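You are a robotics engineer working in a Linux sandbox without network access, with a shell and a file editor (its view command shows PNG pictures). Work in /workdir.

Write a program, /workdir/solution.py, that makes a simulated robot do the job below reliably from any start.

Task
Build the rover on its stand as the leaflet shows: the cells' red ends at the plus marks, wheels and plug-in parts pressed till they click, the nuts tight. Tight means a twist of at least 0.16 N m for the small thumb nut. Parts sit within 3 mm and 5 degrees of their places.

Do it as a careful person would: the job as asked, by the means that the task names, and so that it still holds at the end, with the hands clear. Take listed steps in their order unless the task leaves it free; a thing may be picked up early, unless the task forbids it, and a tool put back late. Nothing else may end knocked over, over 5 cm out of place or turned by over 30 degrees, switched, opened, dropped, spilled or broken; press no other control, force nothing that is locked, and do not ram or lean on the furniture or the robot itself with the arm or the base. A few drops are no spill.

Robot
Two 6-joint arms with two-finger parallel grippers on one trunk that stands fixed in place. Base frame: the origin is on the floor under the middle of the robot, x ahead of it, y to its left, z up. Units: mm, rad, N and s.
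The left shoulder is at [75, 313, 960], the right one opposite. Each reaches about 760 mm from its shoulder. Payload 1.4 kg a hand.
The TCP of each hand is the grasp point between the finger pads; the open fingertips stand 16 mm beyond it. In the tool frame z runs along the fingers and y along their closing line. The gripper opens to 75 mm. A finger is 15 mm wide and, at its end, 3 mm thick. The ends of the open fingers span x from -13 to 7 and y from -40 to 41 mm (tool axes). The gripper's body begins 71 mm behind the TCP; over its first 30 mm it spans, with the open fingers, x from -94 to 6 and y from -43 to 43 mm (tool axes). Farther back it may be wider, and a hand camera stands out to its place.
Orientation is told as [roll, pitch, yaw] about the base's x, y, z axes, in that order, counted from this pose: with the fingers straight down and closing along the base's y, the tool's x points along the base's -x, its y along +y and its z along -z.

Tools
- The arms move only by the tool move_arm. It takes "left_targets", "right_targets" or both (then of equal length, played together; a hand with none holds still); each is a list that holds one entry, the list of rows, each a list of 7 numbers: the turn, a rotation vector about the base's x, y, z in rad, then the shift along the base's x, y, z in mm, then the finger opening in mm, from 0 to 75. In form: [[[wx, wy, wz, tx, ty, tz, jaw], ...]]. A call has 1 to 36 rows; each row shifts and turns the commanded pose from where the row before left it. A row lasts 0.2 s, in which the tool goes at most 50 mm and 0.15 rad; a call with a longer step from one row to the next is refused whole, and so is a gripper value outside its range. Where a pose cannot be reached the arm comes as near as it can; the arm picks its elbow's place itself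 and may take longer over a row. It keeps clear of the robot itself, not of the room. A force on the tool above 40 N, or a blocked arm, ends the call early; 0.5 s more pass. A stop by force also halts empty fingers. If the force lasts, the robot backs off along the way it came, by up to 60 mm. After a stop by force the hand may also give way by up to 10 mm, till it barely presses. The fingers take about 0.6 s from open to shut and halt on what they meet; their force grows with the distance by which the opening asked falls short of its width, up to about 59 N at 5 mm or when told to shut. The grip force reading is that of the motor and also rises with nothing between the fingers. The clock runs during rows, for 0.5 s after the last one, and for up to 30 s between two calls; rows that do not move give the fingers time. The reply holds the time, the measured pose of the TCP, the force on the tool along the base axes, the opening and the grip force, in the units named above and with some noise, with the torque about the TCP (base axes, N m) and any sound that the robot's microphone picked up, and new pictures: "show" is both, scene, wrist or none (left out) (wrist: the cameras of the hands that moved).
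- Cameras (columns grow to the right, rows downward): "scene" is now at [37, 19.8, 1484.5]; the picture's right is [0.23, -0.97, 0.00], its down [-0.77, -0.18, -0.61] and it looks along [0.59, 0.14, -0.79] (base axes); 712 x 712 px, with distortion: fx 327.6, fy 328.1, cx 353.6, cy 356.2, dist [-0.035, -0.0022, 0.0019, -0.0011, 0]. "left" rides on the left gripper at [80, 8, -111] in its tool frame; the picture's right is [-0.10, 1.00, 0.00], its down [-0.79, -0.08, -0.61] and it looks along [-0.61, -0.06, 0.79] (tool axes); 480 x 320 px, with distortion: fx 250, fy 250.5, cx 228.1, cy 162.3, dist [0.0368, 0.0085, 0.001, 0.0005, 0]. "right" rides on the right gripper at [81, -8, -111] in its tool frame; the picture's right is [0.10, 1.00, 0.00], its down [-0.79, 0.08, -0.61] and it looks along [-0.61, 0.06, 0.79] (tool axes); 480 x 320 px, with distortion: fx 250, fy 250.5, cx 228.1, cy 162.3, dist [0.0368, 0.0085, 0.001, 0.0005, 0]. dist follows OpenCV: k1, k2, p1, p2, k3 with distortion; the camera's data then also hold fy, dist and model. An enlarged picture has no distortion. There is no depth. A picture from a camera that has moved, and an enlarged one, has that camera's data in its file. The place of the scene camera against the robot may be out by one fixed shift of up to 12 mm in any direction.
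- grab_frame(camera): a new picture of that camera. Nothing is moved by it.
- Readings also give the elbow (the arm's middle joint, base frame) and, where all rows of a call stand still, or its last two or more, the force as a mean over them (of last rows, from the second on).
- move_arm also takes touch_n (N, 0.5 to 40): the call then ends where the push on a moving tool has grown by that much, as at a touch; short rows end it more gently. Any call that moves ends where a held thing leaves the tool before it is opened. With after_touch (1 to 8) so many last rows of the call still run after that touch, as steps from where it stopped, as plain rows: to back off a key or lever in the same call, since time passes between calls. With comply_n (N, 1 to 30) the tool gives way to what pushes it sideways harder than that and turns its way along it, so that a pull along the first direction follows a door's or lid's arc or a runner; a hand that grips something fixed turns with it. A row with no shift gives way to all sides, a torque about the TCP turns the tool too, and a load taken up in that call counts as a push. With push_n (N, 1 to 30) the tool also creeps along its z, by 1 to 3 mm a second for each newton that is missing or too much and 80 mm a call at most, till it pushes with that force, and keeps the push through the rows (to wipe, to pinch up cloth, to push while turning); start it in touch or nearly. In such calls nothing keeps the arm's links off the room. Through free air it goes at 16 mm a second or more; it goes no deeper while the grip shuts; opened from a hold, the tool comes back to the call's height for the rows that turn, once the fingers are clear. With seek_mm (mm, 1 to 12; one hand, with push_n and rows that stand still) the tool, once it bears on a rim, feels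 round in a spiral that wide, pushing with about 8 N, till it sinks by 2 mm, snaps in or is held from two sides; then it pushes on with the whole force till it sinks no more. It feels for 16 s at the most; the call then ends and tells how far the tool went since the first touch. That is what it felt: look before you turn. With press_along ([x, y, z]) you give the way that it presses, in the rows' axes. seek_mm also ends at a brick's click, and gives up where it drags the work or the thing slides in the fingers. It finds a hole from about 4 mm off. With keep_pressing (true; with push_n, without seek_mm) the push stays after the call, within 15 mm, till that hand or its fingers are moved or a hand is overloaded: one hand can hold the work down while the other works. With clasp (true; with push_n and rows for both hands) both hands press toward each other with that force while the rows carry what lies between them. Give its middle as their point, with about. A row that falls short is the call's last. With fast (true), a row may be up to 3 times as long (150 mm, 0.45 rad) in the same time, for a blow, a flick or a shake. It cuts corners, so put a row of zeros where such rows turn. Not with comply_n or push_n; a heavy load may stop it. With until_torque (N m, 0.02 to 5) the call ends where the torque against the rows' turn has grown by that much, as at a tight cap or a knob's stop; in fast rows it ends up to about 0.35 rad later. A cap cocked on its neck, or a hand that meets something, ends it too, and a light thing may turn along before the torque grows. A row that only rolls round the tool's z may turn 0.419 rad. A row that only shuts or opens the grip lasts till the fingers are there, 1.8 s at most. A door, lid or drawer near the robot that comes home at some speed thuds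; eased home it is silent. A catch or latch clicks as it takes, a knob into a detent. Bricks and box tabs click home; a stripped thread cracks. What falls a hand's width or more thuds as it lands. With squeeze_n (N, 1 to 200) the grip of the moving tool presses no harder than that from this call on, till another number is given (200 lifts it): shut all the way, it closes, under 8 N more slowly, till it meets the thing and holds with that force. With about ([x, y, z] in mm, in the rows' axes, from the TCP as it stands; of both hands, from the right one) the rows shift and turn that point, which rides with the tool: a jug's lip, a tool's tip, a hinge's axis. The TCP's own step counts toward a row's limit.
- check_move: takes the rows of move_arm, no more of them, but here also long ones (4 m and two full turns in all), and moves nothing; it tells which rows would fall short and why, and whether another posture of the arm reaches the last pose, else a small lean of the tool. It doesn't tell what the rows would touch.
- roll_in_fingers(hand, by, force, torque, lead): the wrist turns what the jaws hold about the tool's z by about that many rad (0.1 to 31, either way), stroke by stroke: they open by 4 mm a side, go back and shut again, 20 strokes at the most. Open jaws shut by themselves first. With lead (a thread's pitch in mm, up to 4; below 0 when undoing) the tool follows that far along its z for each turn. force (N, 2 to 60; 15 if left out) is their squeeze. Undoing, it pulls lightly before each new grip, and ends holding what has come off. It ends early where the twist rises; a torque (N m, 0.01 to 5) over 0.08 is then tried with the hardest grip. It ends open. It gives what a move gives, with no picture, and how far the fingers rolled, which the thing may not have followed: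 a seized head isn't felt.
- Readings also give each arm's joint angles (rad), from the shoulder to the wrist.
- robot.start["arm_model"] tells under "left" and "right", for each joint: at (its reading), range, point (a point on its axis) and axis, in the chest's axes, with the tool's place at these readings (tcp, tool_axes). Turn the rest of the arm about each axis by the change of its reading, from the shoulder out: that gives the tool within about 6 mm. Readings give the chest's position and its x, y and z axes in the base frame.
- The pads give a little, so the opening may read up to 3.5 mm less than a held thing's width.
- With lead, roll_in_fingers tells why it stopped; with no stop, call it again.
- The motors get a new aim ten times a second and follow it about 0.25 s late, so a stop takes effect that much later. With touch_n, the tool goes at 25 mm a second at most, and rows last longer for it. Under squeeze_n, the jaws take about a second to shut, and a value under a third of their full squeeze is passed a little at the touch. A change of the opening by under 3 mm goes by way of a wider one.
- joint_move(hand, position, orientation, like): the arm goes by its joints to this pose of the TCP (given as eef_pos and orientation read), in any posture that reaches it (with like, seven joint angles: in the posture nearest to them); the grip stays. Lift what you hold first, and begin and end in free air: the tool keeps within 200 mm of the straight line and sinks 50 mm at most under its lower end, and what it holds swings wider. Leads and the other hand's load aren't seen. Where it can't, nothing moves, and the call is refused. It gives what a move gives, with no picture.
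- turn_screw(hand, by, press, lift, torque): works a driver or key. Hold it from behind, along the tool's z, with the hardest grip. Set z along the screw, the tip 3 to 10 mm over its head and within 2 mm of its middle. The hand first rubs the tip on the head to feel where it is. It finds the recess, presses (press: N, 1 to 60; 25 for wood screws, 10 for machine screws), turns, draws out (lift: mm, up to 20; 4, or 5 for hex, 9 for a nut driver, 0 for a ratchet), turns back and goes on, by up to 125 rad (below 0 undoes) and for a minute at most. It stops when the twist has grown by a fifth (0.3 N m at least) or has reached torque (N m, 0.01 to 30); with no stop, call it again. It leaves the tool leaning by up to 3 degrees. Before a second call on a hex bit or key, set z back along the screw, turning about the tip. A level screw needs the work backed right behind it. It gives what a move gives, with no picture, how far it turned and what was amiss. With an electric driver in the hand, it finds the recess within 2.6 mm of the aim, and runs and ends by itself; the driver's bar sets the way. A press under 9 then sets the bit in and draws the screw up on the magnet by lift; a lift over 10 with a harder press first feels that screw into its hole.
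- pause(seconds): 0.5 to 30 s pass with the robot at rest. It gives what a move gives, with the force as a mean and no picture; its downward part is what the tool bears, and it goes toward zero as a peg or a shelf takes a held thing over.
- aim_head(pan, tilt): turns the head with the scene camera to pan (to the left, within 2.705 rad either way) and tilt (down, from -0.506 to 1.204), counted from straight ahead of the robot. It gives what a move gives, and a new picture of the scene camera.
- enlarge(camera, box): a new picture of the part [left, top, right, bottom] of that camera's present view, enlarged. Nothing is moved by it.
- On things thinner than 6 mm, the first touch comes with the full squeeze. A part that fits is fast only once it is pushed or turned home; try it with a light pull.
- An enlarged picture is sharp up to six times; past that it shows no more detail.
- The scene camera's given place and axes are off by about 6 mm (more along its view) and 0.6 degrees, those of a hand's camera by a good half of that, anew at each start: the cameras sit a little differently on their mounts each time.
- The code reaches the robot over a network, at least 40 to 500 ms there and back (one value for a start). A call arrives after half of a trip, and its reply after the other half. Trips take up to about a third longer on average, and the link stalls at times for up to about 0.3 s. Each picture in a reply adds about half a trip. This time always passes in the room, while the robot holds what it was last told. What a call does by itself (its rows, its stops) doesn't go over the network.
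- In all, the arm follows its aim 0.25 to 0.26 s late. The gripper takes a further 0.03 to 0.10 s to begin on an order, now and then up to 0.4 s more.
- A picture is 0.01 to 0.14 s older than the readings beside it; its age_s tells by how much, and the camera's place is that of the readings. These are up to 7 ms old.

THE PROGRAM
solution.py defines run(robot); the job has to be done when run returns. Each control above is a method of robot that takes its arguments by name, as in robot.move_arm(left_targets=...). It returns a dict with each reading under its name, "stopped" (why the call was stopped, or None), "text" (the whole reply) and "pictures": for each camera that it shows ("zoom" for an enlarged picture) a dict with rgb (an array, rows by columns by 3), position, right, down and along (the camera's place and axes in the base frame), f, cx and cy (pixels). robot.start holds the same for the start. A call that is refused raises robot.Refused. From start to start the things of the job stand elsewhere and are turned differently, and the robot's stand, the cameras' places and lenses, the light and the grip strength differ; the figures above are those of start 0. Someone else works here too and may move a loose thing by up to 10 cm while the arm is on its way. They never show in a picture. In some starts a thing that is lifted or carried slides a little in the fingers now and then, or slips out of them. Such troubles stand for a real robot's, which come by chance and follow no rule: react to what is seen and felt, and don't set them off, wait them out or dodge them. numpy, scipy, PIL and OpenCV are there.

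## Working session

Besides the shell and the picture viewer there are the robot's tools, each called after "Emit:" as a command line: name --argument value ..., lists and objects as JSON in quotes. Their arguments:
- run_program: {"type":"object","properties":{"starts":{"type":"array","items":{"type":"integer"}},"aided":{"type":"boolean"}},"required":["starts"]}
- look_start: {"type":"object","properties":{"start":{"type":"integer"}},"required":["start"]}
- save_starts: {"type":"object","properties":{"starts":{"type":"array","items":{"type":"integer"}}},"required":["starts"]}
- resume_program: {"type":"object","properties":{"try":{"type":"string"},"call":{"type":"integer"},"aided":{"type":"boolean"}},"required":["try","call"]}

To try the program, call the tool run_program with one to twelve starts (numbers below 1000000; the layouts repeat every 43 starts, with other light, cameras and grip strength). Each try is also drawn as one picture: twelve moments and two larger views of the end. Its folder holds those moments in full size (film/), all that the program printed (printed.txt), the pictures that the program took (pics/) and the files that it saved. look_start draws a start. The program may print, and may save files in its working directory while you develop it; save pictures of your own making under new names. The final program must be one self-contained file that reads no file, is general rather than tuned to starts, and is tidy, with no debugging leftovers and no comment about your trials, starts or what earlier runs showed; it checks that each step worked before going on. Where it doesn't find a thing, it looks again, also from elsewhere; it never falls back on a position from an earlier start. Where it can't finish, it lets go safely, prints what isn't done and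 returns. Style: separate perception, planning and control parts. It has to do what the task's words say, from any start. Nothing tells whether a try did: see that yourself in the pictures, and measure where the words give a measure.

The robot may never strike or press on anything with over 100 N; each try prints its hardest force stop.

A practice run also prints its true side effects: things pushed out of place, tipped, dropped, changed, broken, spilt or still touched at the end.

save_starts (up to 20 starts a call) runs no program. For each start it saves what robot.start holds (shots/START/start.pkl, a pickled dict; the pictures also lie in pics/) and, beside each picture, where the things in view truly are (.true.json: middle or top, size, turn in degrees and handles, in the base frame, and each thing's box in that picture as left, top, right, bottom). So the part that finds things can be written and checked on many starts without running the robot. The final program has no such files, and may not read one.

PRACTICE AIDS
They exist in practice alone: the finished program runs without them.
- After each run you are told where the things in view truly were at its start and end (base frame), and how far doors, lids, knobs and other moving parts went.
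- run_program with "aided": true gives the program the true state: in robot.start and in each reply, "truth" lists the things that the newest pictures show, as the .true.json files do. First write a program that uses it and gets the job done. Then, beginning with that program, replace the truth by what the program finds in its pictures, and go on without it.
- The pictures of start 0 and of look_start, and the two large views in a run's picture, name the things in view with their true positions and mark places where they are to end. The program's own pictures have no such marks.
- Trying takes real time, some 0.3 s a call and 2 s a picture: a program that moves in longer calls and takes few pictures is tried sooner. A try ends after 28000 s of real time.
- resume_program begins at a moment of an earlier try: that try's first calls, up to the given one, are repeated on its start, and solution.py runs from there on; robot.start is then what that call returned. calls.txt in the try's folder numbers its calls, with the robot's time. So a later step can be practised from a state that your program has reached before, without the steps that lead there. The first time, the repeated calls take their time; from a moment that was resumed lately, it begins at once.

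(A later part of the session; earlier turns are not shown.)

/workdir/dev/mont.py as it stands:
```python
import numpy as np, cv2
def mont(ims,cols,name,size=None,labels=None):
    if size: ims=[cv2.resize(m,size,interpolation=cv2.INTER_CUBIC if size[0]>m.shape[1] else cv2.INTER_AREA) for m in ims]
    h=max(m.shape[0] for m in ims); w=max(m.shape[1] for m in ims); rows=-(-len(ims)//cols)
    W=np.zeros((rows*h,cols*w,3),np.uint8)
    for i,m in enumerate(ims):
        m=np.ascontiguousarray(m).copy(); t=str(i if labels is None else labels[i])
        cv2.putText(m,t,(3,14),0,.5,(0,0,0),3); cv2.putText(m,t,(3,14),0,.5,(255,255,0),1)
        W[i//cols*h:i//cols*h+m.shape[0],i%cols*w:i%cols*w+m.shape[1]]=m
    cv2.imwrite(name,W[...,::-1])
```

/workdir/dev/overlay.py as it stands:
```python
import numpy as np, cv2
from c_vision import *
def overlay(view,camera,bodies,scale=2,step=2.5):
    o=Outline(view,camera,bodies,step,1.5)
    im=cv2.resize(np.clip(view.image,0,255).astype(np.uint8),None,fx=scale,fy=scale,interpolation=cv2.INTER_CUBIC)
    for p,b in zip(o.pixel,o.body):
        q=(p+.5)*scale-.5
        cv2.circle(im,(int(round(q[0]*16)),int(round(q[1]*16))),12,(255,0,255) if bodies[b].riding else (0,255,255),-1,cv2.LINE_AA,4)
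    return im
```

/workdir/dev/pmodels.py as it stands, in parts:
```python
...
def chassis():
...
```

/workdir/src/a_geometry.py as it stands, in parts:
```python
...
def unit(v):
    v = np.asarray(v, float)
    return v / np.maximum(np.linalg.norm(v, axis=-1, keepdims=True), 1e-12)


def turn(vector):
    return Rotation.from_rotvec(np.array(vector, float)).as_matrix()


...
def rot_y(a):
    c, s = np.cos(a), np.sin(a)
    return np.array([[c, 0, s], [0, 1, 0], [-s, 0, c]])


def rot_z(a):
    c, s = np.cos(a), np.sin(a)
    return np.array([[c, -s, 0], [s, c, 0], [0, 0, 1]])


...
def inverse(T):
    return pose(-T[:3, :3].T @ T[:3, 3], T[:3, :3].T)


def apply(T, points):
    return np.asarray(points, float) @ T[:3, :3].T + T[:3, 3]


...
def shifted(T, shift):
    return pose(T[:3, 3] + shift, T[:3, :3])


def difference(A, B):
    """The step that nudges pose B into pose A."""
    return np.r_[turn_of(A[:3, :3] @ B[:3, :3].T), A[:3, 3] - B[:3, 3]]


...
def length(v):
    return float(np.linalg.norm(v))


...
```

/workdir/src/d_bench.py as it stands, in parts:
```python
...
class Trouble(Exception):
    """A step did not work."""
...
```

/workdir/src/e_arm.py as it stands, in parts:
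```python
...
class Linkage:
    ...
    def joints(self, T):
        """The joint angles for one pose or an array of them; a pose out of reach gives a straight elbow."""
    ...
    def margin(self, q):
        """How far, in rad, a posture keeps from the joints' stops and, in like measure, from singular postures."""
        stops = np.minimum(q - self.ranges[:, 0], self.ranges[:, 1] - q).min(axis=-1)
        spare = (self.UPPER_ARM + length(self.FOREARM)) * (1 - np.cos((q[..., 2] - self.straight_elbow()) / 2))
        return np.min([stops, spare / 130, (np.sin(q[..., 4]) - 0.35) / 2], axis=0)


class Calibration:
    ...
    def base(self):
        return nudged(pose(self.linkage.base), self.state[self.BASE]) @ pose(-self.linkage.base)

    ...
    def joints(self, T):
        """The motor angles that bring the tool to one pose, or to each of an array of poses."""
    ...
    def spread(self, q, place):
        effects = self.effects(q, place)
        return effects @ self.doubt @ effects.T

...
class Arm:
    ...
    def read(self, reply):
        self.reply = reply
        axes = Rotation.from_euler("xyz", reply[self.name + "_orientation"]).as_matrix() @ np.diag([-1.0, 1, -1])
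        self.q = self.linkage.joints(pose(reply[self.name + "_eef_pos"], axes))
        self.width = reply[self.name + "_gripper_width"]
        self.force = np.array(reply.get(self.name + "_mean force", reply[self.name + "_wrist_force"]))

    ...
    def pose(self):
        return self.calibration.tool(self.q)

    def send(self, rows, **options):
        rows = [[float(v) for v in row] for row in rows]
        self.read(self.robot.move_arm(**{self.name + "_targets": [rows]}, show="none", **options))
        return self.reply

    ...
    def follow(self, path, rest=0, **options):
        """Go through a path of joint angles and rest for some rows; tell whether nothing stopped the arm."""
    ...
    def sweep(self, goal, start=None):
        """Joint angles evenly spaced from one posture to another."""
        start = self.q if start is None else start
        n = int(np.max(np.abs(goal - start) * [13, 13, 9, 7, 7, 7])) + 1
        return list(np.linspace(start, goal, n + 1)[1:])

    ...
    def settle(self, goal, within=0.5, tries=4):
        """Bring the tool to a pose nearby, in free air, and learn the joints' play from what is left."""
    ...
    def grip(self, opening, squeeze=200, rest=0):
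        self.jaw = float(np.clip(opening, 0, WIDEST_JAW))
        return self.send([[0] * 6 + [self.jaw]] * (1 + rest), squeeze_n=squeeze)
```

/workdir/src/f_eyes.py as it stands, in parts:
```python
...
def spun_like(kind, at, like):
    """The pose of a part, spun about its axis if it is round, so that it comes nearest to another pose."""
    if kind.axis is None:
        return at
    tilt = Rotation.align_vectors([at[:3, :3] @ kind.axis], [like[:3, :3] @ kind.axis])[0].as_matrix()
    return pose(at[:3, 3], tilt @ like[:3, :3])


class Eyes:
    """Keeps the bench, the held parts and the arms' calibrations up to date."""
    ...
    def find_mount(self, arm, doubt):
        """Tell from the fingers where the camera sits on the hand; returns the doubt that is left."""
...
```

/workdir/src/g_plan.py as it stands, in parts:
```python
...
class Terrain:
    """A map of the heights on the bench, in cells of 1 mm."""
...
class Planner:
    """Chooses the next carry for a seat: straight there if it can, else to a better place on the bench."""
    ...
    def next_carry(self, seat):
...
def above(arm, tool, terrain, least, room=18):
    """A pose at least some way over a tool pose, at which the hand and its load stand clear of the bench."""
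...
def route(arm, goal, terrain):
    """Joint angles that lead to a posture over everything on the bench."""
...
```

```bash
cd /workdir; cat > src/h_work.py <<'E'
from g_plan import *


# ======================================================================
# Control: picking, placing and pressing
# ======================================================================

class Worker:
    PARK = (230, 480, 1020)

    def __init__(self, robot):
        self.robot = robot
        self.arms = [Arm(robot, "left"), Arm(robot, "right")]
        self.eyes = self.bench = self.planner = self.busy = None

    def prepare(self):
        for arm in self.arms:
            arm.follow(arm.sweep(self.parking(arm)))
        self.eyes = Eyes(self.robot)
        self.bench = self.eyes.bench
        self.planner = Planner(self.bench, self.arms)
        for arm in reversed(self.arms):
            self.calibrate(arm)

    def parking(self, arm):
        return arm.linkage.joints(pose(np.multiply(self.PARK, (1, -arm.linkage.sign, 1)), rot_y(np.pi)))

    def use(self, arm):
        """Give the bench to one arm, or to none."""
        if self.busy not in (None, arm):
            self.travel(self.busy, self.parking(self.busy))
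        self.busy = arm

    def travel(self, arm, joints):
        if not arm.follow(route(arm, joints, Terrain(self.bench, [arm.load]))):
            raise Trouble(f"the {arm.name} arm was stopped on its way")

    def calibrate(self, arm):
        """Look at the bench from several postures."""
        self.use(arm)
        doubt, side = spread(0.35, 3), -arm.linkage.sign
        x0, y0, z0 = self.bench.chassis.pose[:3, 3]
        for k, (x, y, roll, pitch, opening) in enumerate([(-130, 90, 0, 0.15, 75), (-60, 170, 0.9, 0.1, 45), (-70, 60, -0.7, 0.45, 30)]):
            place = np.array([x0 + x, y0 + side * y, z0 + 130 - 20 * k])
            out = place[:2] - arm.linkage.base[:2]
            axes = rot_z(np.arctan2(out[1], out[0])) @ rot_y(np.pi - pitch) @ rot_z(side * roll)
            while arm.linkage.margin(arm.calibration.joints(pose(place, axes))) < 0.1 and length(place[:2] - arm.linkage.base[:2]) > 300:
                place[:2] -= 10 * unit(out)
            arm.jaw = opening
            self.travel(arm, arm.calibration.joints(pose(place, axes)))
            arm.grip(opening)
            if k < 2:
                doubt = self.eyes.find_mount(arm, doubt)
            self.eyes.look(arm)

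    def locate(self, arm, part, freedom):
        """Look at a loose part from the hand and note where it lies."""
        body = self.eyes.look(arm, part, freedom)
        if body.support < 0.35:
            raise Trouble(f"the {part.kind.name} is not where it was")
        part.pose = spun_like(part.kind, body.pose, part.pose)

    def take(self, carry):
        arm, part = carry.arm, carry.part
        self.use(arm)
        part.pose = carry.start
        terrain = Terrain(self.bench, [part])
        arm.jaw = carry.opening
        tool = part.pose @ carry.grasp
        self.travel(arm, arm.calibration.joints(above(arm, shifted(tool, 25 * way_out(tool)), Terrain(self.bench), 10)))
        self.locate(arm, part, spread((1, 1, 4), (3, 3, 1)))
        tool = part.pose @ carry.grasp
        out = way_out(tool)
        near = shifted(tool, out * (4 + np.max((apply(part.pose, part.shape.points) - apply(tool, 16 * Z)) @ out)))
        arm.go(near, 10, rest=1)
        self.locate(arm, part, spread((1, 1, 2), (1.5, 1.5, 1)))
        tool = part.pose @ carry.grasp
        arm.settle(shifted(tool, out * (out @ (arm.pose - tool)[:3, 3])), 0.8)
        arm.go(tool, 4, rest=1)
        note("down", difference(arm.pose, tool), arm.force)
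        arm.settle(tool, 0.8, 2)
        note("settled", difference(arm.pose, tool), arm.force)
        before = arm.pose
        arm.grip(0, 40, rest=2)
        note("shut", arm.width, carry.width, difference(arm.pose, before), arm.force)
        arm.load, arm.hold = part, inverse(before) @ part.pose
        arm.hold[1, 3] = inverse(carry.grasp)[1, 3]
        self.see_load(arm, spread(2, (1.5, 0.7, 1.5)))
        arm.go(shifted(arm.pose, 20 * out), 5)
        arm.go(above(arm, arm.pose, terrain, 5), 15)

    def see_load(self, arm, freedom):
        body = self.eyes.look(arm, arm.load, freedom)
        old = arm.hold
        arm.hold = spun_like(arm.load.kind, inverse(arm.pose) @ body.pose, arm.hold)
        note("hold", difference(arm.hold, old), body.support, body.count, np.sqrt(np.diag(body.doubt))[3:])

    def put(self, carry):
        arm, part, kind = carry.arm, carry.part, carry.part.kind
        terrain = Terrain(self.bench, [part])
        tool_at = lambda way: shifted(carry.goal, way * carry.entry) @ inverse(arm.hold)
        self.travel(arm, arm.calibration.joints(above(arm, tool_at(kind.depth + 6), terrain, 5)))
        self.see_load(arm, spread(1.5, (1, 0.5, 1)))
        arm.go(tool_at(kind.depth + 6), 6, rest=1)
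        self.see_load(arm, spread(0.7, 0.5))
        arm.settle(tool_at(kind.depth + 3), 0.5)
        self.see_load(arm, spread(0.5, 0.3))
        note("ready", difference(arm.pose, tool_at(kind.depth + 3)), arm.force)
        arm.settle(tool_at(kind.depth + 2), 0.5)
        arm.go(tool_at(0), 2, rest=2)
        note("in", difference(arm.pose, tool_at(0)), arm.force)
        if kind.clicks:
            for push in (8, 16, 28):
                arm.send([[0] * 6 + [arm.jaw]] * 6, push_n=push, press_along=(-carry.entry).tolist())
                note("pushed", push, difference(arm.pose, tool_at(0)), arm.force)
                if "click" in arm.reply["text"]:
                    break
        self.see_load(arm, spread(2, 2))
        note("seen", difference(arm.pose @ arm.hold, carry.goal))
        part.pose, part.seat = carry.goal, carry.seat
        arm.load = None
        arm.grip(carry.release, rest=1)
        tool = arm.pose
        arm.go(shifted(tool, 20 * way_out(tool)), 5)
        arm.go(above(arm, arm.pose, Terrain(self.bench), 0), 15, rest=1)
        body = self.eyes.look(arm, part, spread(3, 3))
        note("left", difference(body.pose, carry.goal), body.support)

    def mount(self, seat):
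        while True:
            carry = self.planner.next_carry(seat)
            note("carry", seat.name, carry)
            self.take(carry)
            self.put(carry)
            if carry.seat:
                return


def note(*things):
    pass
E
cat >> src/g_plan.py <<'E'


def way_out(tool):
    """The direction nearest to straight up in which open fingers slide off a part."""
    return unit(Z - tool[2, 1] * tool[:3, 1])
E
cat > dev/rig.py <<'E'
"""Development harness: call log, overlays, checkpoints for resume_program."""
import sys,os,glob,pickle,time,re,io
import h_work as W
from h_work import *
from overlay import overlay
from mont import mont
class Logged:
    def __init__(s,robot): s.r=robot; s.start=robot.start; s.Refused=robot.Refused; s.n=0; s.t=robot.start.get('t'); s.truth=None
    def __getattr__(s,name):
        f=getattr(s.r,name)
        def call(**k):
            r=f(**k); s.n+=1; s.t=r.get('t',s.t)
            if r.get('truth'): s.truth=r['truth']
            known=r'^(t|left_\S+|right_\S+|left_joint angles|right_joint angles|left_mean force|right_mean force|chest position|chest axes|head pan, tilt):'
            extra=[l for l in r['text'].split('\n') if l.strip() and not re.match(known,l)] if name not in('grab_frame','enlarge','aim_head') else []
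            if extra or r.get('stopped'): LOG.write(f"   [{s.n} {name} {({a:b for a,b in k.items() if 'targets' not in a and a!='show'}) or ''}] {r.get('stopped') or ''} {' | '.join(extra)[:400]}\n"); LOG.flush()
            return r
        return call
def fmt(x):
    if isinstance(x,Carry):
        c=x; a,b=c.start@c.grasp,c.goal@c.grasp; d=lambda T:(int(np.degrees(np.arccos(min(1,-T[2,2])))),int(np.degrees(np.arcsin(T[2,1]))),int(np.degrees(np.arcsin(-T[2,:3]@c.arm.mount[:3,2]))),round(float(c.arm.linkage.margin(c.arm.calibration.joints(T))),2))
        return f"{c.arm.name} cost {c.cost:.1f} w{c.width:.0f} +{c.opening-c.width:.0f} +{c.release-c.width:.0f} {d(a)} {d(b)}"+('' if c.seat else f' -> {c.goal[:3,3].round()}')
    if isinstance(x,np.ndarray):
        if x.shape==(6,): return '<'+' '.join(f'{v:.1f}' for v in np.degrees(x[:3]))+' | '+' '.join(f'{v:.1f}' for v in x[3:])+'>'
        return '['+' '.join(f'{v:.1f}' for v in x.ravel())+']'
    return f'{x:.2f}' if isinstance(x,(float,np.floating)) else str(x)
ROBOT=None; LOG=None
def note(*a): LOG.write(f'{ROBOT.n} '+' '.join(map(fmt,a))+'\n'); LOG.flush()
def install(robot):
    global ROBOT,LOG
    ROBOT=Logged(robot); LOG=open('log.txt','w'); os.makedirs('ov',exist_ok=True)
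    for m in list(sys.modules.values()):
        if getattr(m,'__file__',None) and m.__file__.startswith('/workdir/src'): m.note=note
    look=Eyes.look
    def logged_look(self,arm,*a,**k):
        before=arm.pose; self.last=None
        try: return look(self,arm,*a,**k)
        finally:
            f=self.last; self.last=None
            if f is not None:
                ims=[cv2.resize(overlay(v,f.camera,f.bodies,1,5),(720,480)) if v.size[0]>500 else overlay(v,f.camera,f.bodies,1.5,4) for v in f.views]
                cv2.imwrite(f'ov/{ROBOT.n:04d}.jpg',np.hstack(ims)[...,::-1]); note('  look',arm.name[0],difference(arm.pose,before),f.eye.support,f.eye.count)
    Eyes.look=logged_look
    return ROBOT
CONST={}
def consts():
    if not CONST:
        for s in STEPS: CONST['seat '+s.name]=s; CONST['kind '+s.kind.name]=s.kind; CONST['shape '+s.kind.name]=s.kind.shape
        for k,t in enumerate(TRAYS): CONST[f'tray{k}']=t.shape
        CONST['chassis']=CHASSIS; CONST['robot']=ROBOT
    return CONST
class P(pickle.Pickler):
    def persistent_id(s,o): return s.ids.get(id(o))
class U(pickle.Unpickler):
    def persistent_load(s,k): return consts()[k]
def key(r): return f"{r['t']}_{r['left_eef_pos'][0]:.0f}_{r['right_eef_pos'][1]:.0f}"
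def save(w,label):
    r=ROBOT.pause(seconds=0.5); os.makedirs('/workdir/tmp/cp',exist_ok=True)
    with open(f'/workdir/tmp/cp/{time.time():.0f}_{os.path.basename(os.getcwd())}_{ROBOT.n}_{key(r)}.pkl','wb') as f:
        p=P(f); p.ids={id(v):k for k,v in consts().items()}; p.dump((w,label,ROBOT.n))
    note('=== checkpoint',label,'t',r['t'],'cpu',time.process_time())
def load():
    r=ROBOT.start
    if r['t']<1: return None,None
    fs=[]
    for f in glob.glob('/workdir/tmp/cp/*.pkl'):
        t,a,b=map(float,f[:-4].split('_')[-3:]); d=abs(t-r['t'])/10+abs(a-r['left_eef_pos'][0])+abs(b-r['right_eef_pos'][1]); fs.append((round(d,1),-int(os.path.basename(f).split('_')[0]),f))
    d,_,f=min(fs); print('resume',f,d)
    w,label,ROBOT.n=U(open(f,'rb')).load()
    return w,label
E
cat > solution.py <<'E'
import os; os.environ['OMP_NUM_THREADS']=os.environ['OPENBLAS_NUM_THREADS']='1'
import sys,traceback; sys.path[:0]=['/workdir/dev','/workdir/src']
from rig import *
import rig
UPTO=4
def run(robot):
    robot=install(robot); w,label=load()
    try:
        if w is None: w=Worker(robot); w.prepare(); label=0; save(w,0)
        for k in range(label,UPTO):
            w.mount(STEPS[k]); save(w,k+1)
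    except Exception: rig.LOG.write(traceback.format_exc()); print(traceback.format_exc()[-600:])
E
```

```text
(no output)
```

Emit:
run_program --starts '[3]'

```text
start 3: the program ran to its end; ended at 369 s after 226 calls; force stops 1, the hardest at 40 N; side effects: none; picture: runs/009_start3/film.png
truly, at the start (base frame, mm): gear motor middle [415.0, 165.0, 762.0], turned -91.0 degrees; gear motor middle [254.0, -188.0, 762.0], turned -88.0 degrees; spacer middle [555.0, 282.0, 754.0], turned -91.0 degrees; spacer middle [472.0, 277.0, 764.0], turned -118.0 degrees; spacer middle [500.0, 150.0, 764.0], turned -90.0 degrees; rover deck middle [438.0, -289.0, 769.0], turned -89.0 degrees; rover cell middle [281.0, 270.0, 759.0], turned -90.0 degrees; rover cell middle [336.0, 270.0, 759.0], turned -90.0 degrees; ball caster middle [232.0, 122.0, 753.0], turned 17.0 degrees; line sensor middle [345.0, 145.0, 760.0], turned -90.0 degrees; drive wheel middle [419.0, 280.0, 778.0], turned -180.0 degrees; drive wheel middle [272.0, -313.0, 778.0], turned -179.0 degrees; small thumb nut middle [324.0, -157.0, 756.0], turned -89.0 degrees; small thumb nut middle [325.0, -217.0, 756.0], turned -89.0 degrees; small thumb nut middle [326.0, -277.0, 756.0], turned -89.0 degrees; control module middle [381.0, -167.0, 760.0], turned -89.0 degrees
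truly, at the end (base frame, mm): gear motor middle [415.0, 165.0, 763.0], turned 14.0 degrees; gear motor middle [254.0, -188.0, 762.0], turned -88.0 degrees; spacer middle [555.0, 282.0, 754.0], turned -91.0 degrees; spacer middle [472.0, 277.0, 764.0], turned -118.0 degrees; spacer middle [500.0, 150.0, 764.0], turned -90.0 degrees; rover deck middle [438.0, -289.0, 769.0], turned -89.0 degrees; rover cell middle [385.0, -24.0, 790.0], turned -90.0 degrees; rover cell middle [420.0, -24.0, 784.0], turned -90.0 degrees; ball caster middle [351.0, -24.0, 774.0], turned -11.0 degrees; line sensor middle [327.0, -24.0, 776.0], turned -90.0 degrees; drive wheel middle [272.0, -313.0, 778.0], turned -179.0 degrees; small thumb nut middle [324.0, -157.0, 756.0], turned -89.0 degrees; small thumb nut middle [325.0, -217.0, 756.0], turned -89.0 degrees; small thumb nut middle [326.0, -277.0, 756.0], turned -89.0 degrees; control module middle [381.0, -167.0, 760.0], turned -89.0 degrees; distance sensor middle [439.0, -166.0, 767.0], turned -89.0 degrees
```

```bash
cd /workdir; cut -c1-330 runs/009_start3/log.txt
```

```text
   [1 move_arm ]  left joints allow a turn about the tool's z of: [1.396, -2.967]
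   [2 move_arm ]  right joints allow a turn about the tool's z of: [2.967, -1.396]
   [23 move_arm ]  right joints allow a turn about the tool's z of: [2.094, -2.094]
   [24 move_arm {'squeeze_n': 200}]  right joints allow a turn about the tool's z of: [2.094, -2.094]
26   look r <0.6 1.1 -4.0 | -3.2 2.0 6.7> 0.84 1036
   [27 move_arm ]  right joints allow a turn about the tool's z of: [3.142, -1.047]
   [28 move_arm {'squeeze_n': 200}]  right joints allow a turn about the tool's z of: [3.142, -1.047]
30   look r <0.3 0.2 0.2 | 0.2 2.0 0.7> 0.85 877
   [31 move_arm ]  right joints allow a turn about the tool's z of: [1.396, -2.793]
   [32 move_arm {'squeeze_n': 200}]  right joints allow a turn about the tool's z of: [1.396, -2.793]
33   look r <-0.2 0.2 -0.2 | -0.6 -0.9 -0.7> 0.81 1336
   [34 move_arm ]  right joints allow a turn about the tool's z of: [2.967, -1.396]
   [35 move_arm ]  left joints allow a turn about the tool's z of: [2.094, -2.094]
   [36 move_arm {'squeeze_n': 200}]  left joints allow a turn about the tool's z of: [2.094, -2.094]
38   look l <-0.9 -0.1 -1.1 | -4.4 6.1 9.0> 0.82 923
   [39 move_arm ]  left joints allow a turn about the tool's z of: [1.222, -2.967]
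   [40 move_arm {'squeeze_n': 200}]  left joints allow a turn about the tool's z of: [1.222, -2.967]
42   look l <-0.4 0.1 -0.1 | -0.9 1.3 0.3> 0.82 758
   [43 move_arm ]  left joints allow a turn about the tool's z of: [2.793, -1.396]
   [44 move_arm {'squeeze_n': 200}]  left joints allow a turn about the tool's z of: [2.793, -1.396]
45   look l <0.7 -0.1 0.2 | -0.7 1.7 -0.9> 0.83 1336
46 === checkpoint 0 t 76.00 cpu 26.44
46 carry rear cell left cost 0.1 w18 +12 +8 (7, 0, 45, 0.32) (7, 0, 44, 0.27)
   [47 move_arm ]  left joints allow a turn about the tool's z of: [0.524, -3.665]
49   look l <-0.5 -0.2 0.0 | 0.4 1.4 2.8> 0.76 973
   [50 move_arm ]  left joints allow a turn about the tool's z of: [0.698, -3.665]
52   look l <-0.2 0.1 0.1 | -0.3 0.6 -0.3> 0.74 977
   [53 move_arm ]  left joints allow a turn about the tool's z of: [0.698, -3.665]
   [54 move_arm ]  left joints allow a turn about the tool's z of: [0.698, -3.665]
   [55 move_arm ]  left joints allow a turn about the tool's z of: [0.698, -3.665]
   [56 move_arm ]  left joints allow a turn about the tool's z of: [0.698, -3.665]
   [57 move_arm ]  left joints allow a turn about the tool's z of: [0.698, -3.665]
57 down <-0.1 0.2 0.2 | -1.0 -1.0 -1.3> [-0.2 -0.1 1.3]
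   [58 move_arm ]  left joints allow a turn about the tool's z of: [0.698, -3.665]
   [59 move_arm ]  left joints allow a turn about the tool's z of: [0.698, -3.665]
59 settled <0.1 -0.1 -0.2 | -1.4 1.0 -0.6> [-0.3 -0.3 0.8]
   [60 move_arm {'squeeze_n': 40}]  left joints allow a turn about the tool's z of: [0.698, -3.665]
60 shut 16.80 18 <0.0 0.3 0.4 | -0.4 0.4 -0.5> [-0.5 0.1 0.6]
62   look l <0.1 -0.0 -0.0 | 0.1 -0.5 -0.0> 0.75 744
62 hold <-0.1 -1.6 -0.6 | 0.3 -0.4 -0.2> 0.44 171 [0.1 0.1 0.9]
   [63 move_arm ]  left joints allow a turn about the tool's z of: [0.698, -3.665]
   [64 move_arm ]  left joints allow a turn about the tool's z of: [0.698, -3.665]
   [65 move_arm ]  left joints allow a turn about the tool's z of: [1.222, -2.967]
67   look l <0.1 -0.2 0.0 | 0.8 -1.0 -0.2> 0.86 1899
67 hold <-0.0 0.0 -0.0 | -0.1 0.0 0.1> 0.57 173 [0.1 0.1 0.6]
   [68 move_arm ]  left joints allow a turn about the tool's z of: [1.222, -2.967]
70   look l <0.3 0.0 -0.1 | -0.8 -0.2 -0.6> 0.85 1859
70 hold <0.1 -0.2 0.6 | 0.1 -0.2 -0.2> 0.38 194 [0.1 0.1 0.4]
   [71 move_arm ]  left joints allow a turn about the tool's z of: [1.222, -2.967]
   [72 move_arm ]  left joints allow a turn about the tool's z of: [1.222, -2.967]
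   [73 move_arm ]  left joints allow a turn about the tool's z of: [1.222, -2.967]
   [74 move_arm ]  left joints allow a turn about the tool's z of: [1.222, -2.967]
76   look l <-0.0 0.0 0.1 | 0.5 0.7 -0.0> 0.83 1902
76 hold <-0.0 0.1 -0.3 | 0.0 0.1 0.0> 0.44 193 [0.1 0.1 0.3]
76 ready <-0.2 0.1 0.4 | -0.6 0.4 -1.1> [-0.5 0.0 -0.5]
   [77 move_arm ]  left joints allow a turn about the tool's z of: [1.222, -2.967]
   [78 move_arm ]  left joints allow a turn about the tool's z of: [1.222, -2.967]
   [79 move_arm ]  left joints allow a turn about the tool's z of: [1.222, -2.967]
   [80 move_arm ]  left joints allow a turn about the tool's z of: [1.222, -2.967]
   [81 move_arm ]  left joints allow a turn about the tool's z of: [1.222, -2.967]
81 in <-0.2 -0.0 -0.0 | 0.1 -0.4 5.4> [-0.8 0.5 2.1]
   [82 move_arm {'push_n': 8, 'press_along': [-8.58552799317817e-09, -2.753466157819257e-09, -0.9999999999999989]}]  left joints allow a turn about the tool's z of: [1.222, -2.967]
82 pushed 8 <-0.2 -0.0 -0.0 | 0.0 -0.5 3.7> [0.6 -0.6 5.7]
   [83 move_arm {'push_n': 16, 'press_along': [-8.58552799317817e-09, -2.753466157819257e-09, -0.9999999999999989]}]  left joints allow a turn about the tool's z of: [1.222, -2.967] | heard: snap
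83 pushed 16 <-0.3 -0.2 0.0 | -0.1 -0.6 -2.8> [-0.2 -0.1 9.5]
   [84 move_arm {'push_n': 28, 'press_along': [-8.58552799317817e-09, -2.753466157819257e-09, -0.9999999999999989]}]  left joints allow a turn about the tool's z of: [1.222, -2.967]
84 pushed 28 <-0.2 -0.3 0.1 | -0.2 -0.5 -4.2> [-2.6 2.2 17.1]
86   look l <-0.1 -0.0 -0.1 | 0.1 -0.3 2.9> 0.84 1911
86 hold <-0.0 -1.4 0.0 | -0.3 -0.2 -0.5> 0.44 168 [0.1 0.1 1.0]
86 seen <-1.7 -0.4 0.0 | -0.2 -1.1 -0.7>
   [87 move_arm {'squeeze_n': 200}]  left joints allow a turn about the tool's z of: [1.222, -2.967]
   [88 move_arm ]  left joints allow a turn about the tool's z of: [1.222, -2.967]
   [89 move_arm ]  left joints allow a turn about the tool's z of: [1.222, -2.967]
91   look l <0.0 -0.1 0.0 | -0.2 -0.2 -2.6> 0.77 2130
91 left <-1.8 -0.1 0.4 | -0.1 -1.1 -0.7> 0.54
92 === checkpoint 1 t 154.20 cpu 45.53
92 carry front cell left cost 0.0 w18 +12 +8 (0, 0, 52, 0.32) (0, 0, 52, 0.26)
   [93 move_arm ]  left joints allow a turn about the tool's z of: [0.698, -3.491]
95   look l <-0.2 0.1 0.2 | -0.2 0.5 0.2> 0.76 646
   [96 move_arm ]  left joints allow a turn about the tool's z of: [0.698, -3.491]
98   look l <-0.0 -0.0 0.1 | 0.0 0.4 0.0> 0.76 614
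   [99 move_arm ]  left joints allow a turn about the tool's z of: [0.698, -3.491]
   [100 move_arm ]  left joints allow a turn about the tool's z of: [0.698, -3.491]
   [101 move_arm ]  left joints allow a turn about the tool's z of: [0.698, -3.491]
101 down <0.1 -0.6 -0.2 | 2.0 -1.3 1.0> [0.5 -0.2 0.4]
   [102 move_arm ]  left joints allow a turn about the tool's z of: [0.698, -3.491]
   [103 move_arm ]  left joints allow a turn about the tool's z of: [0.698, -3.491]
103 settled <-0.3 -0.7 0.1 | 6.0 -1.1 0.9> [-0.6 -0.5 0.3]
   [104 move_arm {'squeeze_n': 40}]  left joints allow a turn about the tool's z of: [0.698, -3.491]
104 shut 16.70 18 <-0.0 0.9 -0.0 | -3.8 0.0 -0.8> [-0.6 0.0 0.2]
106   look l <0.1 0.2 -0.2 | -1.5 -0.7 -0.1> 0.86 325
106 hold <-0.0 -0.9 -0.5 | -0.1 -0.6 0.4> 0.56 175 [0.1 0.1 1.0]
   [107 move_arm ]  left joints allow a turn about the tool's z of: [0.698, -3.491]
   [108 move_arm ]  left joints allow a turn about the tool's z of: [0.698, -3.491]
   [109 move_arm ]  left joints allow a turn about the tool's z of: [1.396, -2.793]
111   look l <0.0 -0.2 0.2 | 1.8 0.9 -0.9> 0.81 1927
111 hold <-0.0 -0.4 -0.1 | -0.0 -0.1 -0.2> 0.40 198 [0.1 0.2 0.8]
   [112 move_arm ]  left joints allow a turn about the tool's z of: [1.222, -2.793]
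114   look l <0.2 0.2 0.1 | -0.7 0.0 0.6> 0.80 1933
114 hold <0.0 -0.2 -0.1 | -0.0 -0.1 -0.1> 0.36 190 [0.1 0.2 0.5]
   [115 move_arm ]  left joints allow a turn about the tool's z of: [1.222, -2.793]
   [116 move_arm ]  left joints allow a turn about the tool's z of: [1.222, -2.793]
   [117 move_arm ]  left joints allow a turn about the tool's z of: [1.396, -2.793]
   [118 move_arm ]  left joints allow a turn about the tool's z of: [1.396, -2.793]
120   look l <-0.0 -0.2 -0.3 | -0.4 -1.1 0.2> 0.81 1893
120 hold <-0.0 0.0 0.0 | 0.0 0.0 0.0> 0.37 195 [0.1 0.1 0.3]
120 ready <-0.5 -0.2 0.2 | 1.0 -1.8 1.9> [-2.1 2.5 0.1]
   [121 move_arm ]  left joints allow a turn about the tool's z of: [1.222, -2.793]
   [122 move_arm ]  left joints allow a turn about the tool's z of: [1.396, -2.793]
   [123 move_arm ]  left joints allow a turn about the tool's z of: [1.222, -2.793]
   [124 move_arm ]  left joints allow a turn about the tool's z of: [1.396, -2.793]
   [125 move_arm ]  left joints allow a turn about the tool's z of: [1.222, -2.793]
125 in <-0.0 -0.3 0.2 | 0.2 0.1 6.7> [-1.1 0.2 3.3]
   [126 move_arm {'push_n': 8, 'press_along': [-8.58552799317817e-09, -2.753466157819257e-09, -0.9999999999999989]}]  left joints allow a turn about the tool's z of: [1.222, -2.793]
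126 pushed 8 <-0.4 -0.4 0.2 | 0.4 -1.6 2.0> [-0.8 -0.3 5.0]
   [127 move_arm {'push_n': 16, 'press_along': [-8.58552799317817e-09, -2.753466157819257e-09, -0.9999999999999989]}]  left joints allow a turn about the tool's z of: [1.222, -2.793]
127 pushed 16 <-0.4 -0.4 0.2 | 0.3 -1.6 1.0> [-0.3 -1.2 11.6]
   [128 move_arm {'push_n': 28, 'press_along': [-8.58552799317817e-09, -2.753466157819257e-09, -0.9999999999999989]}]  left joints allow a turn about the tool's z of: [1.222, -2.793]
128 pushed 28 <-0.5 -0.6 0.2 | -0.1 -1.9 -0.4> [-1.9 -0.9 18.4]
130   look l <-0.0 0.1 -0.1 | -0.0 0.3 2.6> 0.78 1972
130 hold <0.0 0.5 -1.0 | -0.5 -0.5 -0.2> 0.32 163 [0.1 0.2 1.2]
130 seen <-0.0 -0.5 1.0 | -0.6 -2.3 2.4>
   [131 move_arm {'squeeze_n': 200}]  left joints allow a turn about the tool's z of: [1.396, -2.793]
   [132 move_arm ] stopped in row 2 (left hand): the force on the tool passed its limit at 40 N (the readings are from after the stop); the commanded pose is now the measured one left joints allow a turn about the tool's z of: [1.396, -2.793] | stops so far: 1, the hardest at 40 N | stopped in row 2 (left hand): the force on the
   [133 move_arm ]  left joints allow a turn about the tool's z of: [1.396, -2.793] | stops so far: 1, the hardest at 40 N
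135   look l <0.0 0.0 0.2 | 1.0 -0.5 -2.6> 0.80 2104
135 left <1.5 0.4 1.2 | -0.4 -2.3 2.2> 0.52
   [136 pause {'seconds': 0.5}]  stops so far: 1, the hardest at 40 N
136 === checkpoint 2 t 225.40 cpu 61.38
136 carry line sensor left cost 0.3 w14 +12 +8 (0, 0, 52, 0.32) (0, 0, 52, 0.32)
   [137 move_arm ]  left joints allow a turn about the tool's z of: [1.047, -3.142] | stops so far: 1, the hardest at 40 N
139   look l <-0.4 -0.1 -0.3 | -0.9 -0.0 0.6> 0.89 1127
   [140 move_arm ]  left joints allow a turn about the tool's z of: [1.047, -3.142] | stops so far: 1, the hardest at 40 N
142   look l <0.1 0.2 0.3 | 0.3 1.6 -0.3> 0.87 950
   [143 move_arm ]  left joints allow a turn about the tool's z of: [1.047, -3.142] | stops so far: 1, the hardest at 40 N
   [144 move_arm ]  left joints allow a turn about the tool's z of: [1.047, -3.142] | stops so far: 1, the hardest at 40 N
   [145 move_arm ]  left joints allow a turn about the tool's z of: [1.047, -3.142] | stops so far: 1, the hardest at 40 N
   [146 move_arm ]  left joints allow a turn about the tool's z of: [1.047, -3.142] | stops so far: 1, the hardest at 40 N
   [147 move_arm ]  left joints allow a turn about the tool's z of: [1.047, -3.142] | stops so far: 1, the hardest at 40 N
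147 down <-0.1 0.1 0.1 | -2.6 0.4 0.0> [-0.2 1.9 0.9]
   [148 move_arm ]  left joints allow a turn about the tool's z of: [1.047, -3.142] | stops so far: 1, the hardest at 40 N
   [149 move_arm ]  left joints allow a turn about the tool's z of: [1.047, -3.142] | stops so far: 1, the hardest at 40 N
149 settled <0.0 0.1 0.2 | 0.4 -0.1 -0.5> [0.4 -0.9 -0.7]
   [150 move_arm {'squeeze_n': 40}]  left joints allow a turn about the tool's z of: [1.047, -3.142] | stops so far: 1, the hardest at 40 N
150 shut 13.40 14 <-0.3 0.1 0.1 | -1.0 0.3 0.4> [0.6 -0.5 -0.0]
152   look l <-0.0 -0.0 -0.2 | -0.2 -1.3 -0.0> 0.88 710
152 hold <-0.4 0.3 -0.3 | 0.6 -0.2 -0.2> 0.83 273 [0.3 0.1 0.4]
   [153 move_arm ]  left joints allow a turn about the tool's z of: [1.047, -3.142] | stops so far: 1, the hardest at 40 N
   [154 move_arm ]  left joints allow a turn about the tool's z of: [1.047, -3.142] | stops so far: 1, the hardest at 40 N
   [155 move_arm ]  left joints allow a turn about the tool's z of: [1.396, -2.793] | stops so far: 1, the hardest at 40 N
157   look l <0.4 -0.4 0.1 | 0.9 -1.2 -0.9> 0.74 1432
157 hold <-0.4 0.2 -0.2 | 0.3 0.2 -0.3> 0.75 273 [0.2 0.1 0.4]
   [158 move_arm ]  left joints allow a turn about the tool's z of: [1.396, -2.793] | stops so far: 1, the hardest at 40 N
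160   look l <0.0 0.2 -0.1 | -1.0 0.3 0.0> 0.75 1384
160 hold <0.0 0.0 -0.0 | 0.0 -0.0 -0.0> 0.69 270 [0.2 0.1 0.3]
   [161 move_arm ]  left joints allow a turn about the tool's z of: [1.396, -2.793] | stops so far: 1, the hardest at 40 N
   [162 move_arm ]  left joints allow a turn about the tool's z of: [1.396, -2.793] | stops so far: 1, the hardest at 40 N
   [163 move_arm ]  left joints allow a turn about the tool's z of: [1.396, -2.793] | stops so far: 1, the hardest at 40 N
   [164 move_arm ]  left joints allow a turn about the tool's z of: [1.396, -2.793] | stops so far: 1, the hardest at 40 N
166   look l <-0.1 -0.0 0.1 | 0.9 0.1 -0.2> 0.74 1441
166 hold <-0.0 -0.0 -0.0 | 0.0 0.0 -0.0> 0.68 270 [0.1 0.1 0.3]
166 ready <-0.1 -0.0 0.1 | 1.9 -0.1 1.0> [-0.4 1.4 -0.3]
   [167 move_arm ]  left joints allow a turn about the tool's z of: [1.396, -2.793] | stops so far: 1, the hardest at 40 N
   [168 move_arm ]  left joints allow a turn about the tool's z of: [1.396, -2.793] | stops so far: 1, the hardest at 40 N
   [169 move_arm ]  left joints allow a turn about the tool's z of: [1.396, -2.793] | stops so far: 1, the hardest at 40 N
   [170 move_arm ]  left joints allow a turn about the tool's z of: [1.396, -2.793] | stops so far: 1, the hardest at 40 N
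170 in <-0.1 -0.1 0.1 | -0.5 -0.0 1.7> [-0.6 0.9 1.8]
   [171 move_arm {'push_n': 8, 'press_along': [-8.58552799317817e-09, -2.753466157819257e-09, -0.9999999999999989]}]  left joints allow a turn about the tool's z of: [1.396, -2.793] | heard: snap | stops so far: 1, the hardest at 40 N
171 pushed 8 <-0.0 -0.3 0.2 | -0.5 -0.6 -0.1> [-0.4 -0.1 5.6]
   [172 move_arm {'push_n': 16, 'press_along': [-8.58552799317817e-09, -2.753466157819257e-09, -0.9999999999999989]}]  left joints allow a turn about the tool's z of: [1.396, -2.793] | stops so far: 1, the hardest at 40 N
172 pushed 16 <-0.0 -0.4 0.2 | -0.3 -0.7 -0.6> [-0.3 -0.5 12.0]
   [173 move_arm {'push_n': 28, 'press_along': [-8.58552799317817e-09, -2.753466157819257e-09, -0.9999999999999989]}]  left joints allow a turn about the tool's z of: [1.396, -2.793] | stops so far: 1, the hardest at 40 N
173 pushed 28 <0.1 -0.6 0.4 | -0.0 -0.4 -2.1> [-2.2 1.2 19.5]
175   look l <0.1 -0.0 -0.1 | -0.0 0.5 2.8> 0.73 1332
175 hold <0.4 1.1 0.1 | 0.3 -0.1 -0.0> 0.77 258 [0.2 0.1 0.5]
175 seen <1.3 -0.2 0.2 | 0.1 0.5 0.7>
   [176 move_arm {'squeeze_n': 200}]  left joints allow a turn about the tool's z of: [1.396, -2.793] | stops so far: 1, the hardest at 40 N
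   [177 move_arm ]  left joints allow a turn about the tool's z of: [1.396, -2.793] | stops so far: 1, the hardest at 40 N
   [178 move_arm ]  left joints allow a turn about the tool's z of: [1.396, -2.793] | stops so far: 1, the hardest at 40 N
180   look l <0.0 0.1 -0.0 | -0.6 -0.4 -2.4> 0.76 1606
180 left <1.3 -0.0 0.0 | -0.0 0.5 0.9> 0.81
   [181 pause {'seconds': 0.5}]  stops so far: 1, the hardest at 40 N
181 === checkpoint 3 t 296.50 cpu 78.45
181 carry caster left cost 0.3 w27 +12 +8 (2, 0, 49, 0.32) (0, 0, 52, 0.32)
   [182 move_arm ]  left joints allow a turn about the tool's z of: [2.443, -0.524] | stops so far: 1, the hardest at 40 N
184   look l <-0.4 0.4 -0.2 | -1.5 -1.2 0.1> 0.73 665
   [185 move_arm ]  left joints allow a turn about the tool's z of: [2.443, -0.698] | stops so far: 1, the hardest at 40 N
187   look l <0.1 0.0 0.2 | 0.2 -0.7 -0.0> 0.78 655
   [188 move_arm ]  left joints allow a turn about the tool's z of: [2.443, -0.698] | stops so far: 1, the hardest at 40 N
   [189 move_arm ]  left joints allow a turn about the tool's z of: [2.443, -0.524] | stops so far: 1, the hardest at 40 N
   [190 move_arm ]  left joints allow a turn about the tool's z of: [2.443, -0.524] | stops so far: 1, the hardest at 40 N
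   [191 move_arm ]  left joints allow a turn about the tool's z of: [2.443, -0.524] | stops so far: 1, the hardest at 40 N
   [192 move_arm ]  left joints allow a turn about the tool's z of: [2.443, -0.698] | stops so far: 1, the hardest at 40 N
192 down <0.1 -0.1 0.1 | -0.1 0.1 1.1> [-0.1 0.1 1.0]
   [193 move_arm ]  left joints allow a turn about the tool's z of: [2.443, -0.698] | stops so far: 1, the hardest at 40 N
193 settled <0.2 -0.1 0.2 | -0.1 0.3 0.4> [0.7 0.7 0.0]
   [194 move_arm {'squeeze_n': 40}]  left joints allow a turn about the tool's z of: [2.443, -0.698] | stops so far: 1, the hardest at 40 N
194 shut 25.10 27 <-0.3 0.4 -0.4 | -0.5 0.4 -0.3> [-0.6 0.3 0.8]
196   look l <0.1 -0.1 0.0 | -0.0 -0.1 -0.2> 0.71 429
196 hold <-0.9 0.5 0.0 | -0.8 -0.1 0.2> 0.83 96 [0.2 0.1 0.3]
   [197 move_arm ]  left joints allow a turn about the tool's z of: [2.618, -0.698] | stops so far: 1, the hardest at 40 N
   [198 move_arm ]  left joints allow a turn about the tool's z of: [2.618, -0.698] | stops so far: 1, the hardest at 40 N
   [199 move_arm ]  left joints allow a turn about the tool's z of: [3.142, -1.047] | stops so far: 1, the hardest at 40 N
201   look l <0.1 -0.2 0.2 | 1.2 1.1 0.6> 0.79 1909
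201 hold <-0.1 -0.0 0.0 | 0.0 0.0 -0.1> 0.78 96 [0.2 0.2 0.4]
   [202 move_arm ]  left joints allow a turn about the tool's z of: [3.142, -1.047] | stops so far: 1, the hardest at 40 N
204   look l <0.2 -0.1 0.0 | -0.3 -0.3 -0.1> 0.73 1766
204 hold <0.1 0.1 -0.0 | 0.1 -0.0 -0.1> 0.84 97 [0.2 0.1 0.3]
   [205 move_arm ]  left joints allow a turn about the tool's z of: [3.142, -1.047] | stops so far: 1, the hardest at 40 N
   [206 move_arm ]  left joints allow a turn about the tool's z of: [3.142, -1.047] | stops so far: 1, the hardest at 40 N
   [207 move_arm ]  left joints allow a turn about the tool's z of: [3.142, -1.047] | stops so far: 1, the hardest at 40 N
   [208 move_arm ]  left joints allow a turn about the tool's z of: [3.142, -1.047] | stops so far: 1, the hardest at 40 N
210   look l <0.1 -0.1 0.0 | 0.1 0.5 -0.5> 0.73 1726
210 hold <0.1 0.0 -0.0 | 0.0 -0.0 -0.0> 0.79 97 [0.1 0.1 0.3]
210 ready <0.2 0.1 -0.1 | -2.6 0.2 -2.0> [0.1 -0.2 0.5]
   [211 move_arm ]  left joints allow a turn about the tool's z of: [3.142, -1.047] | stops so far: 1, the hardest at 40 N
   [212 move_arm ]  left joints allow a turn about the tool's z of: [3.142, -1.047] | stops so far: 1, the hardest at 40 N
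   [213 move_arm ]  left joints allow a turn about the tool's z of: [3.142, -1.047] | stops so far: 1, the hardest at 40 N
   [214 move_arm ]  left joints allow a turn about the tool's z of: [3.142, -1.047] | stops so far: 1, the hardest at 40 N
   [215 move_arm ]  left joints allow a turn about the tool's z of: [3.142, -1.047] | stops so far: 1, the hardest at 40 N
215 in <-0.2 -0.1 -0.1 | 0.6 -0.3 7.3> [-0.1 1.2 2.8]
   [216 move_arm {'push_n': 8, 'press_along': [-8.58552799317817e-09, -2.753466157819257e-09, -0.9999999999999989]}]  left joints allow a turn about the tool's z of: [3.142, -1.047] | heard: snap | stops so far: 1, the hardest at 40 N
216 pushed 8 <-0.1 -0.2 -0.1 | 0.8 -0.3 -2.2> [-0.6 1.0 5.0]
   [217 move_arm {'push_n': 16, 'press_along': [-8.58552799317817e-09, -2.753466157819257e-09, -0.9999999999999989]}]  left joints allow a turn about the tool's z of: [3.142, -1.047] | stops so far: 1, the hardest at 40 N
217 pushed 16 <-0.1 -0.2 -0.1 | 0.6 -0.3 -3.0> [-0.0 0.6 11.7]
   [218 move_arm {'push_n': 28, 'press_along': [-8.58552799317817e-09, -2.753466157819257e-09, -0.9999999999999989]}]  left joints allow a turn about the tool's z of: [3.142, -1.047] | stops so far: 1, the hardest at 40 N
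218 pushed 28 <-0.4 0.2 -0.0 | 1.4 0.5 -4.3> [-1.3 3.1 19.0]
220   look l <-0.2 -0.0 -0.2 | -0.6 -0.1 2.7> 0.75 1710
220 hold <0.1 0.0 -0.0 | -0.0 -0.1 -0.1> 0.71 46 [0.6 0.4 1.9]
220 seen <-0.6 0.2 -0.3 | 0.8 -0.1 -1.5>
   [221 move_arm {'squeeze_n': 200}]  left joints allow a turn about the tool's z of: [3.142, -1.047] | heard: pop | stops so far: 1, the hardest at 40 N
   [222 move_arm ]  left joints allow a turn about the tool's z of: [3.142, -1.047] | stops so far: 1, the hardest at 40 N
   [223 move_arm ]  left joints allow a turn about the tool's z of: [3.142, -1.047] | stops so far: 1, the hardest at 40 N
225   look l <0.2 -0.0 0.2 | 0.7 -0.0 -2.3> 0.73 1799
225 left <0.5 -1.2 0.1 | 0.0 0.2 0.5> 0.76
   [226 pause {'seconds': 0.5}]  stops so far: 1, the hardest at 40 N
226 === checkpoint 4 t 368.80 cpu 91.60
```

View /workdir/runs/009_start3/film.png

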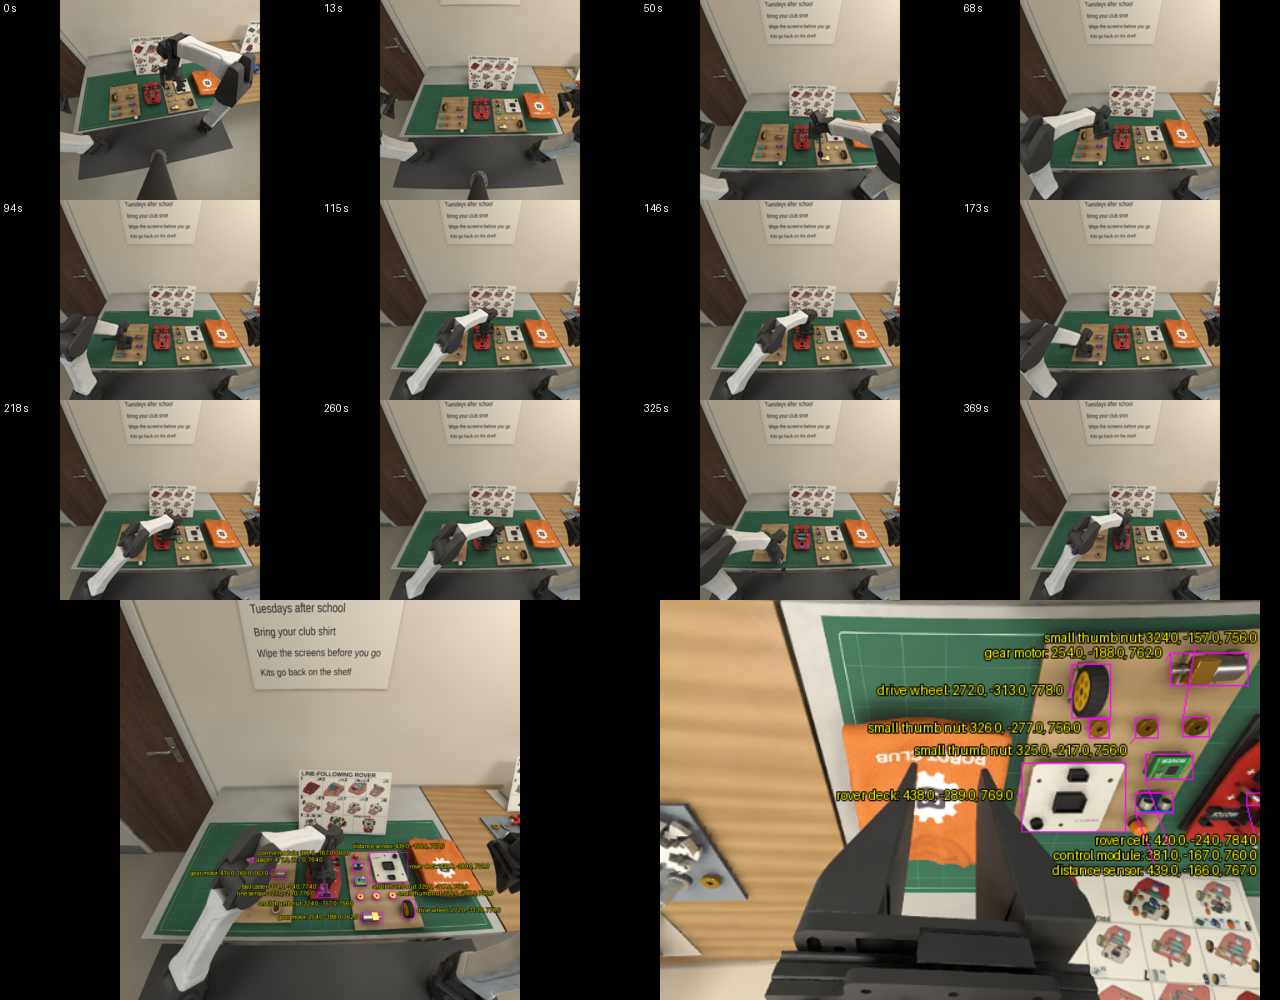

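```bash
cd /workdir; python3 - <<'E'
s=open('dev/rig.py').read()
s=s.replace("""known=r'^(t|left_""","""known=r'^(t|stops so far|\\w+ joints allow a turn.*|left_""")
s=s.replace("""if a!='show'""","""if a not in('show','press_along')""").replace("""and a!='show'""","""and a not in('show','press_along','squeeze_n')""")
s=s.replace("""{r.get('stopped') or ''} {' | '""","""{' | '""")
open('dev/rig.py','w').write(s)
E
cp solution.py dev/sol_main.py
cat > solution.py <<'E'
import os; os.environ['OMP_NUM_THREADS']=os.environ['OPENBLAS_NUM_THREADS']='1'
import sys,traceback; sys.path[:0]=['/workdir/dev','/workdir/src']
from rig import *
def run(robot):
    a=Arm(robot,'left'); rng=np.random.default_rng(1); L=a.linkage; aim=L.tool(a.q); log=[]
    def to(qs,rest=0):
        nonlocal aim
        rows=[]
        for q in qs:
            T=L.tool(q); rows.append([*difference(T,aim),75]); aim=T
        q0=a.q; t0=a.reply['t']; a.send(rows+[[0]*6+[75]]*rest); log.append((t0,q0,np.array(list(qs)+[qs[-1]]*rest),a.reply['t'],a.q,a.reply['left_wrist_force']))
    def wait(s):
        q0=a.q; t0=a.reply['t']; a.read(robot.pause(seconds=s)); log.append((t0,q0,None,a.reply['t'],a.q,a.reply['left_wrist_force']))
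    c=L.joints(pose((480,100,900),rot_z(-.4)@rot_y(np.pi-.3)@rot_z(-.9))); to(a.sweep(c)); cur=c
    for s in (.5,1,2,4,8): wait(s)
    for k in range(70):
        n=[1,2,5,10][k%4]; q=c+rng.uniform(-1,1,6)*[.012,.025,.03,.025,.015,.015]
        to(list(np.linspace(cur,q,n+1)[1:]),[0,1,3][k%3]); cur=q
        if k%2: wait([1,4][k//2%2])
    pickle.dump(log,open('log.pkl','wb'))
E
```

```text
(no output)
```

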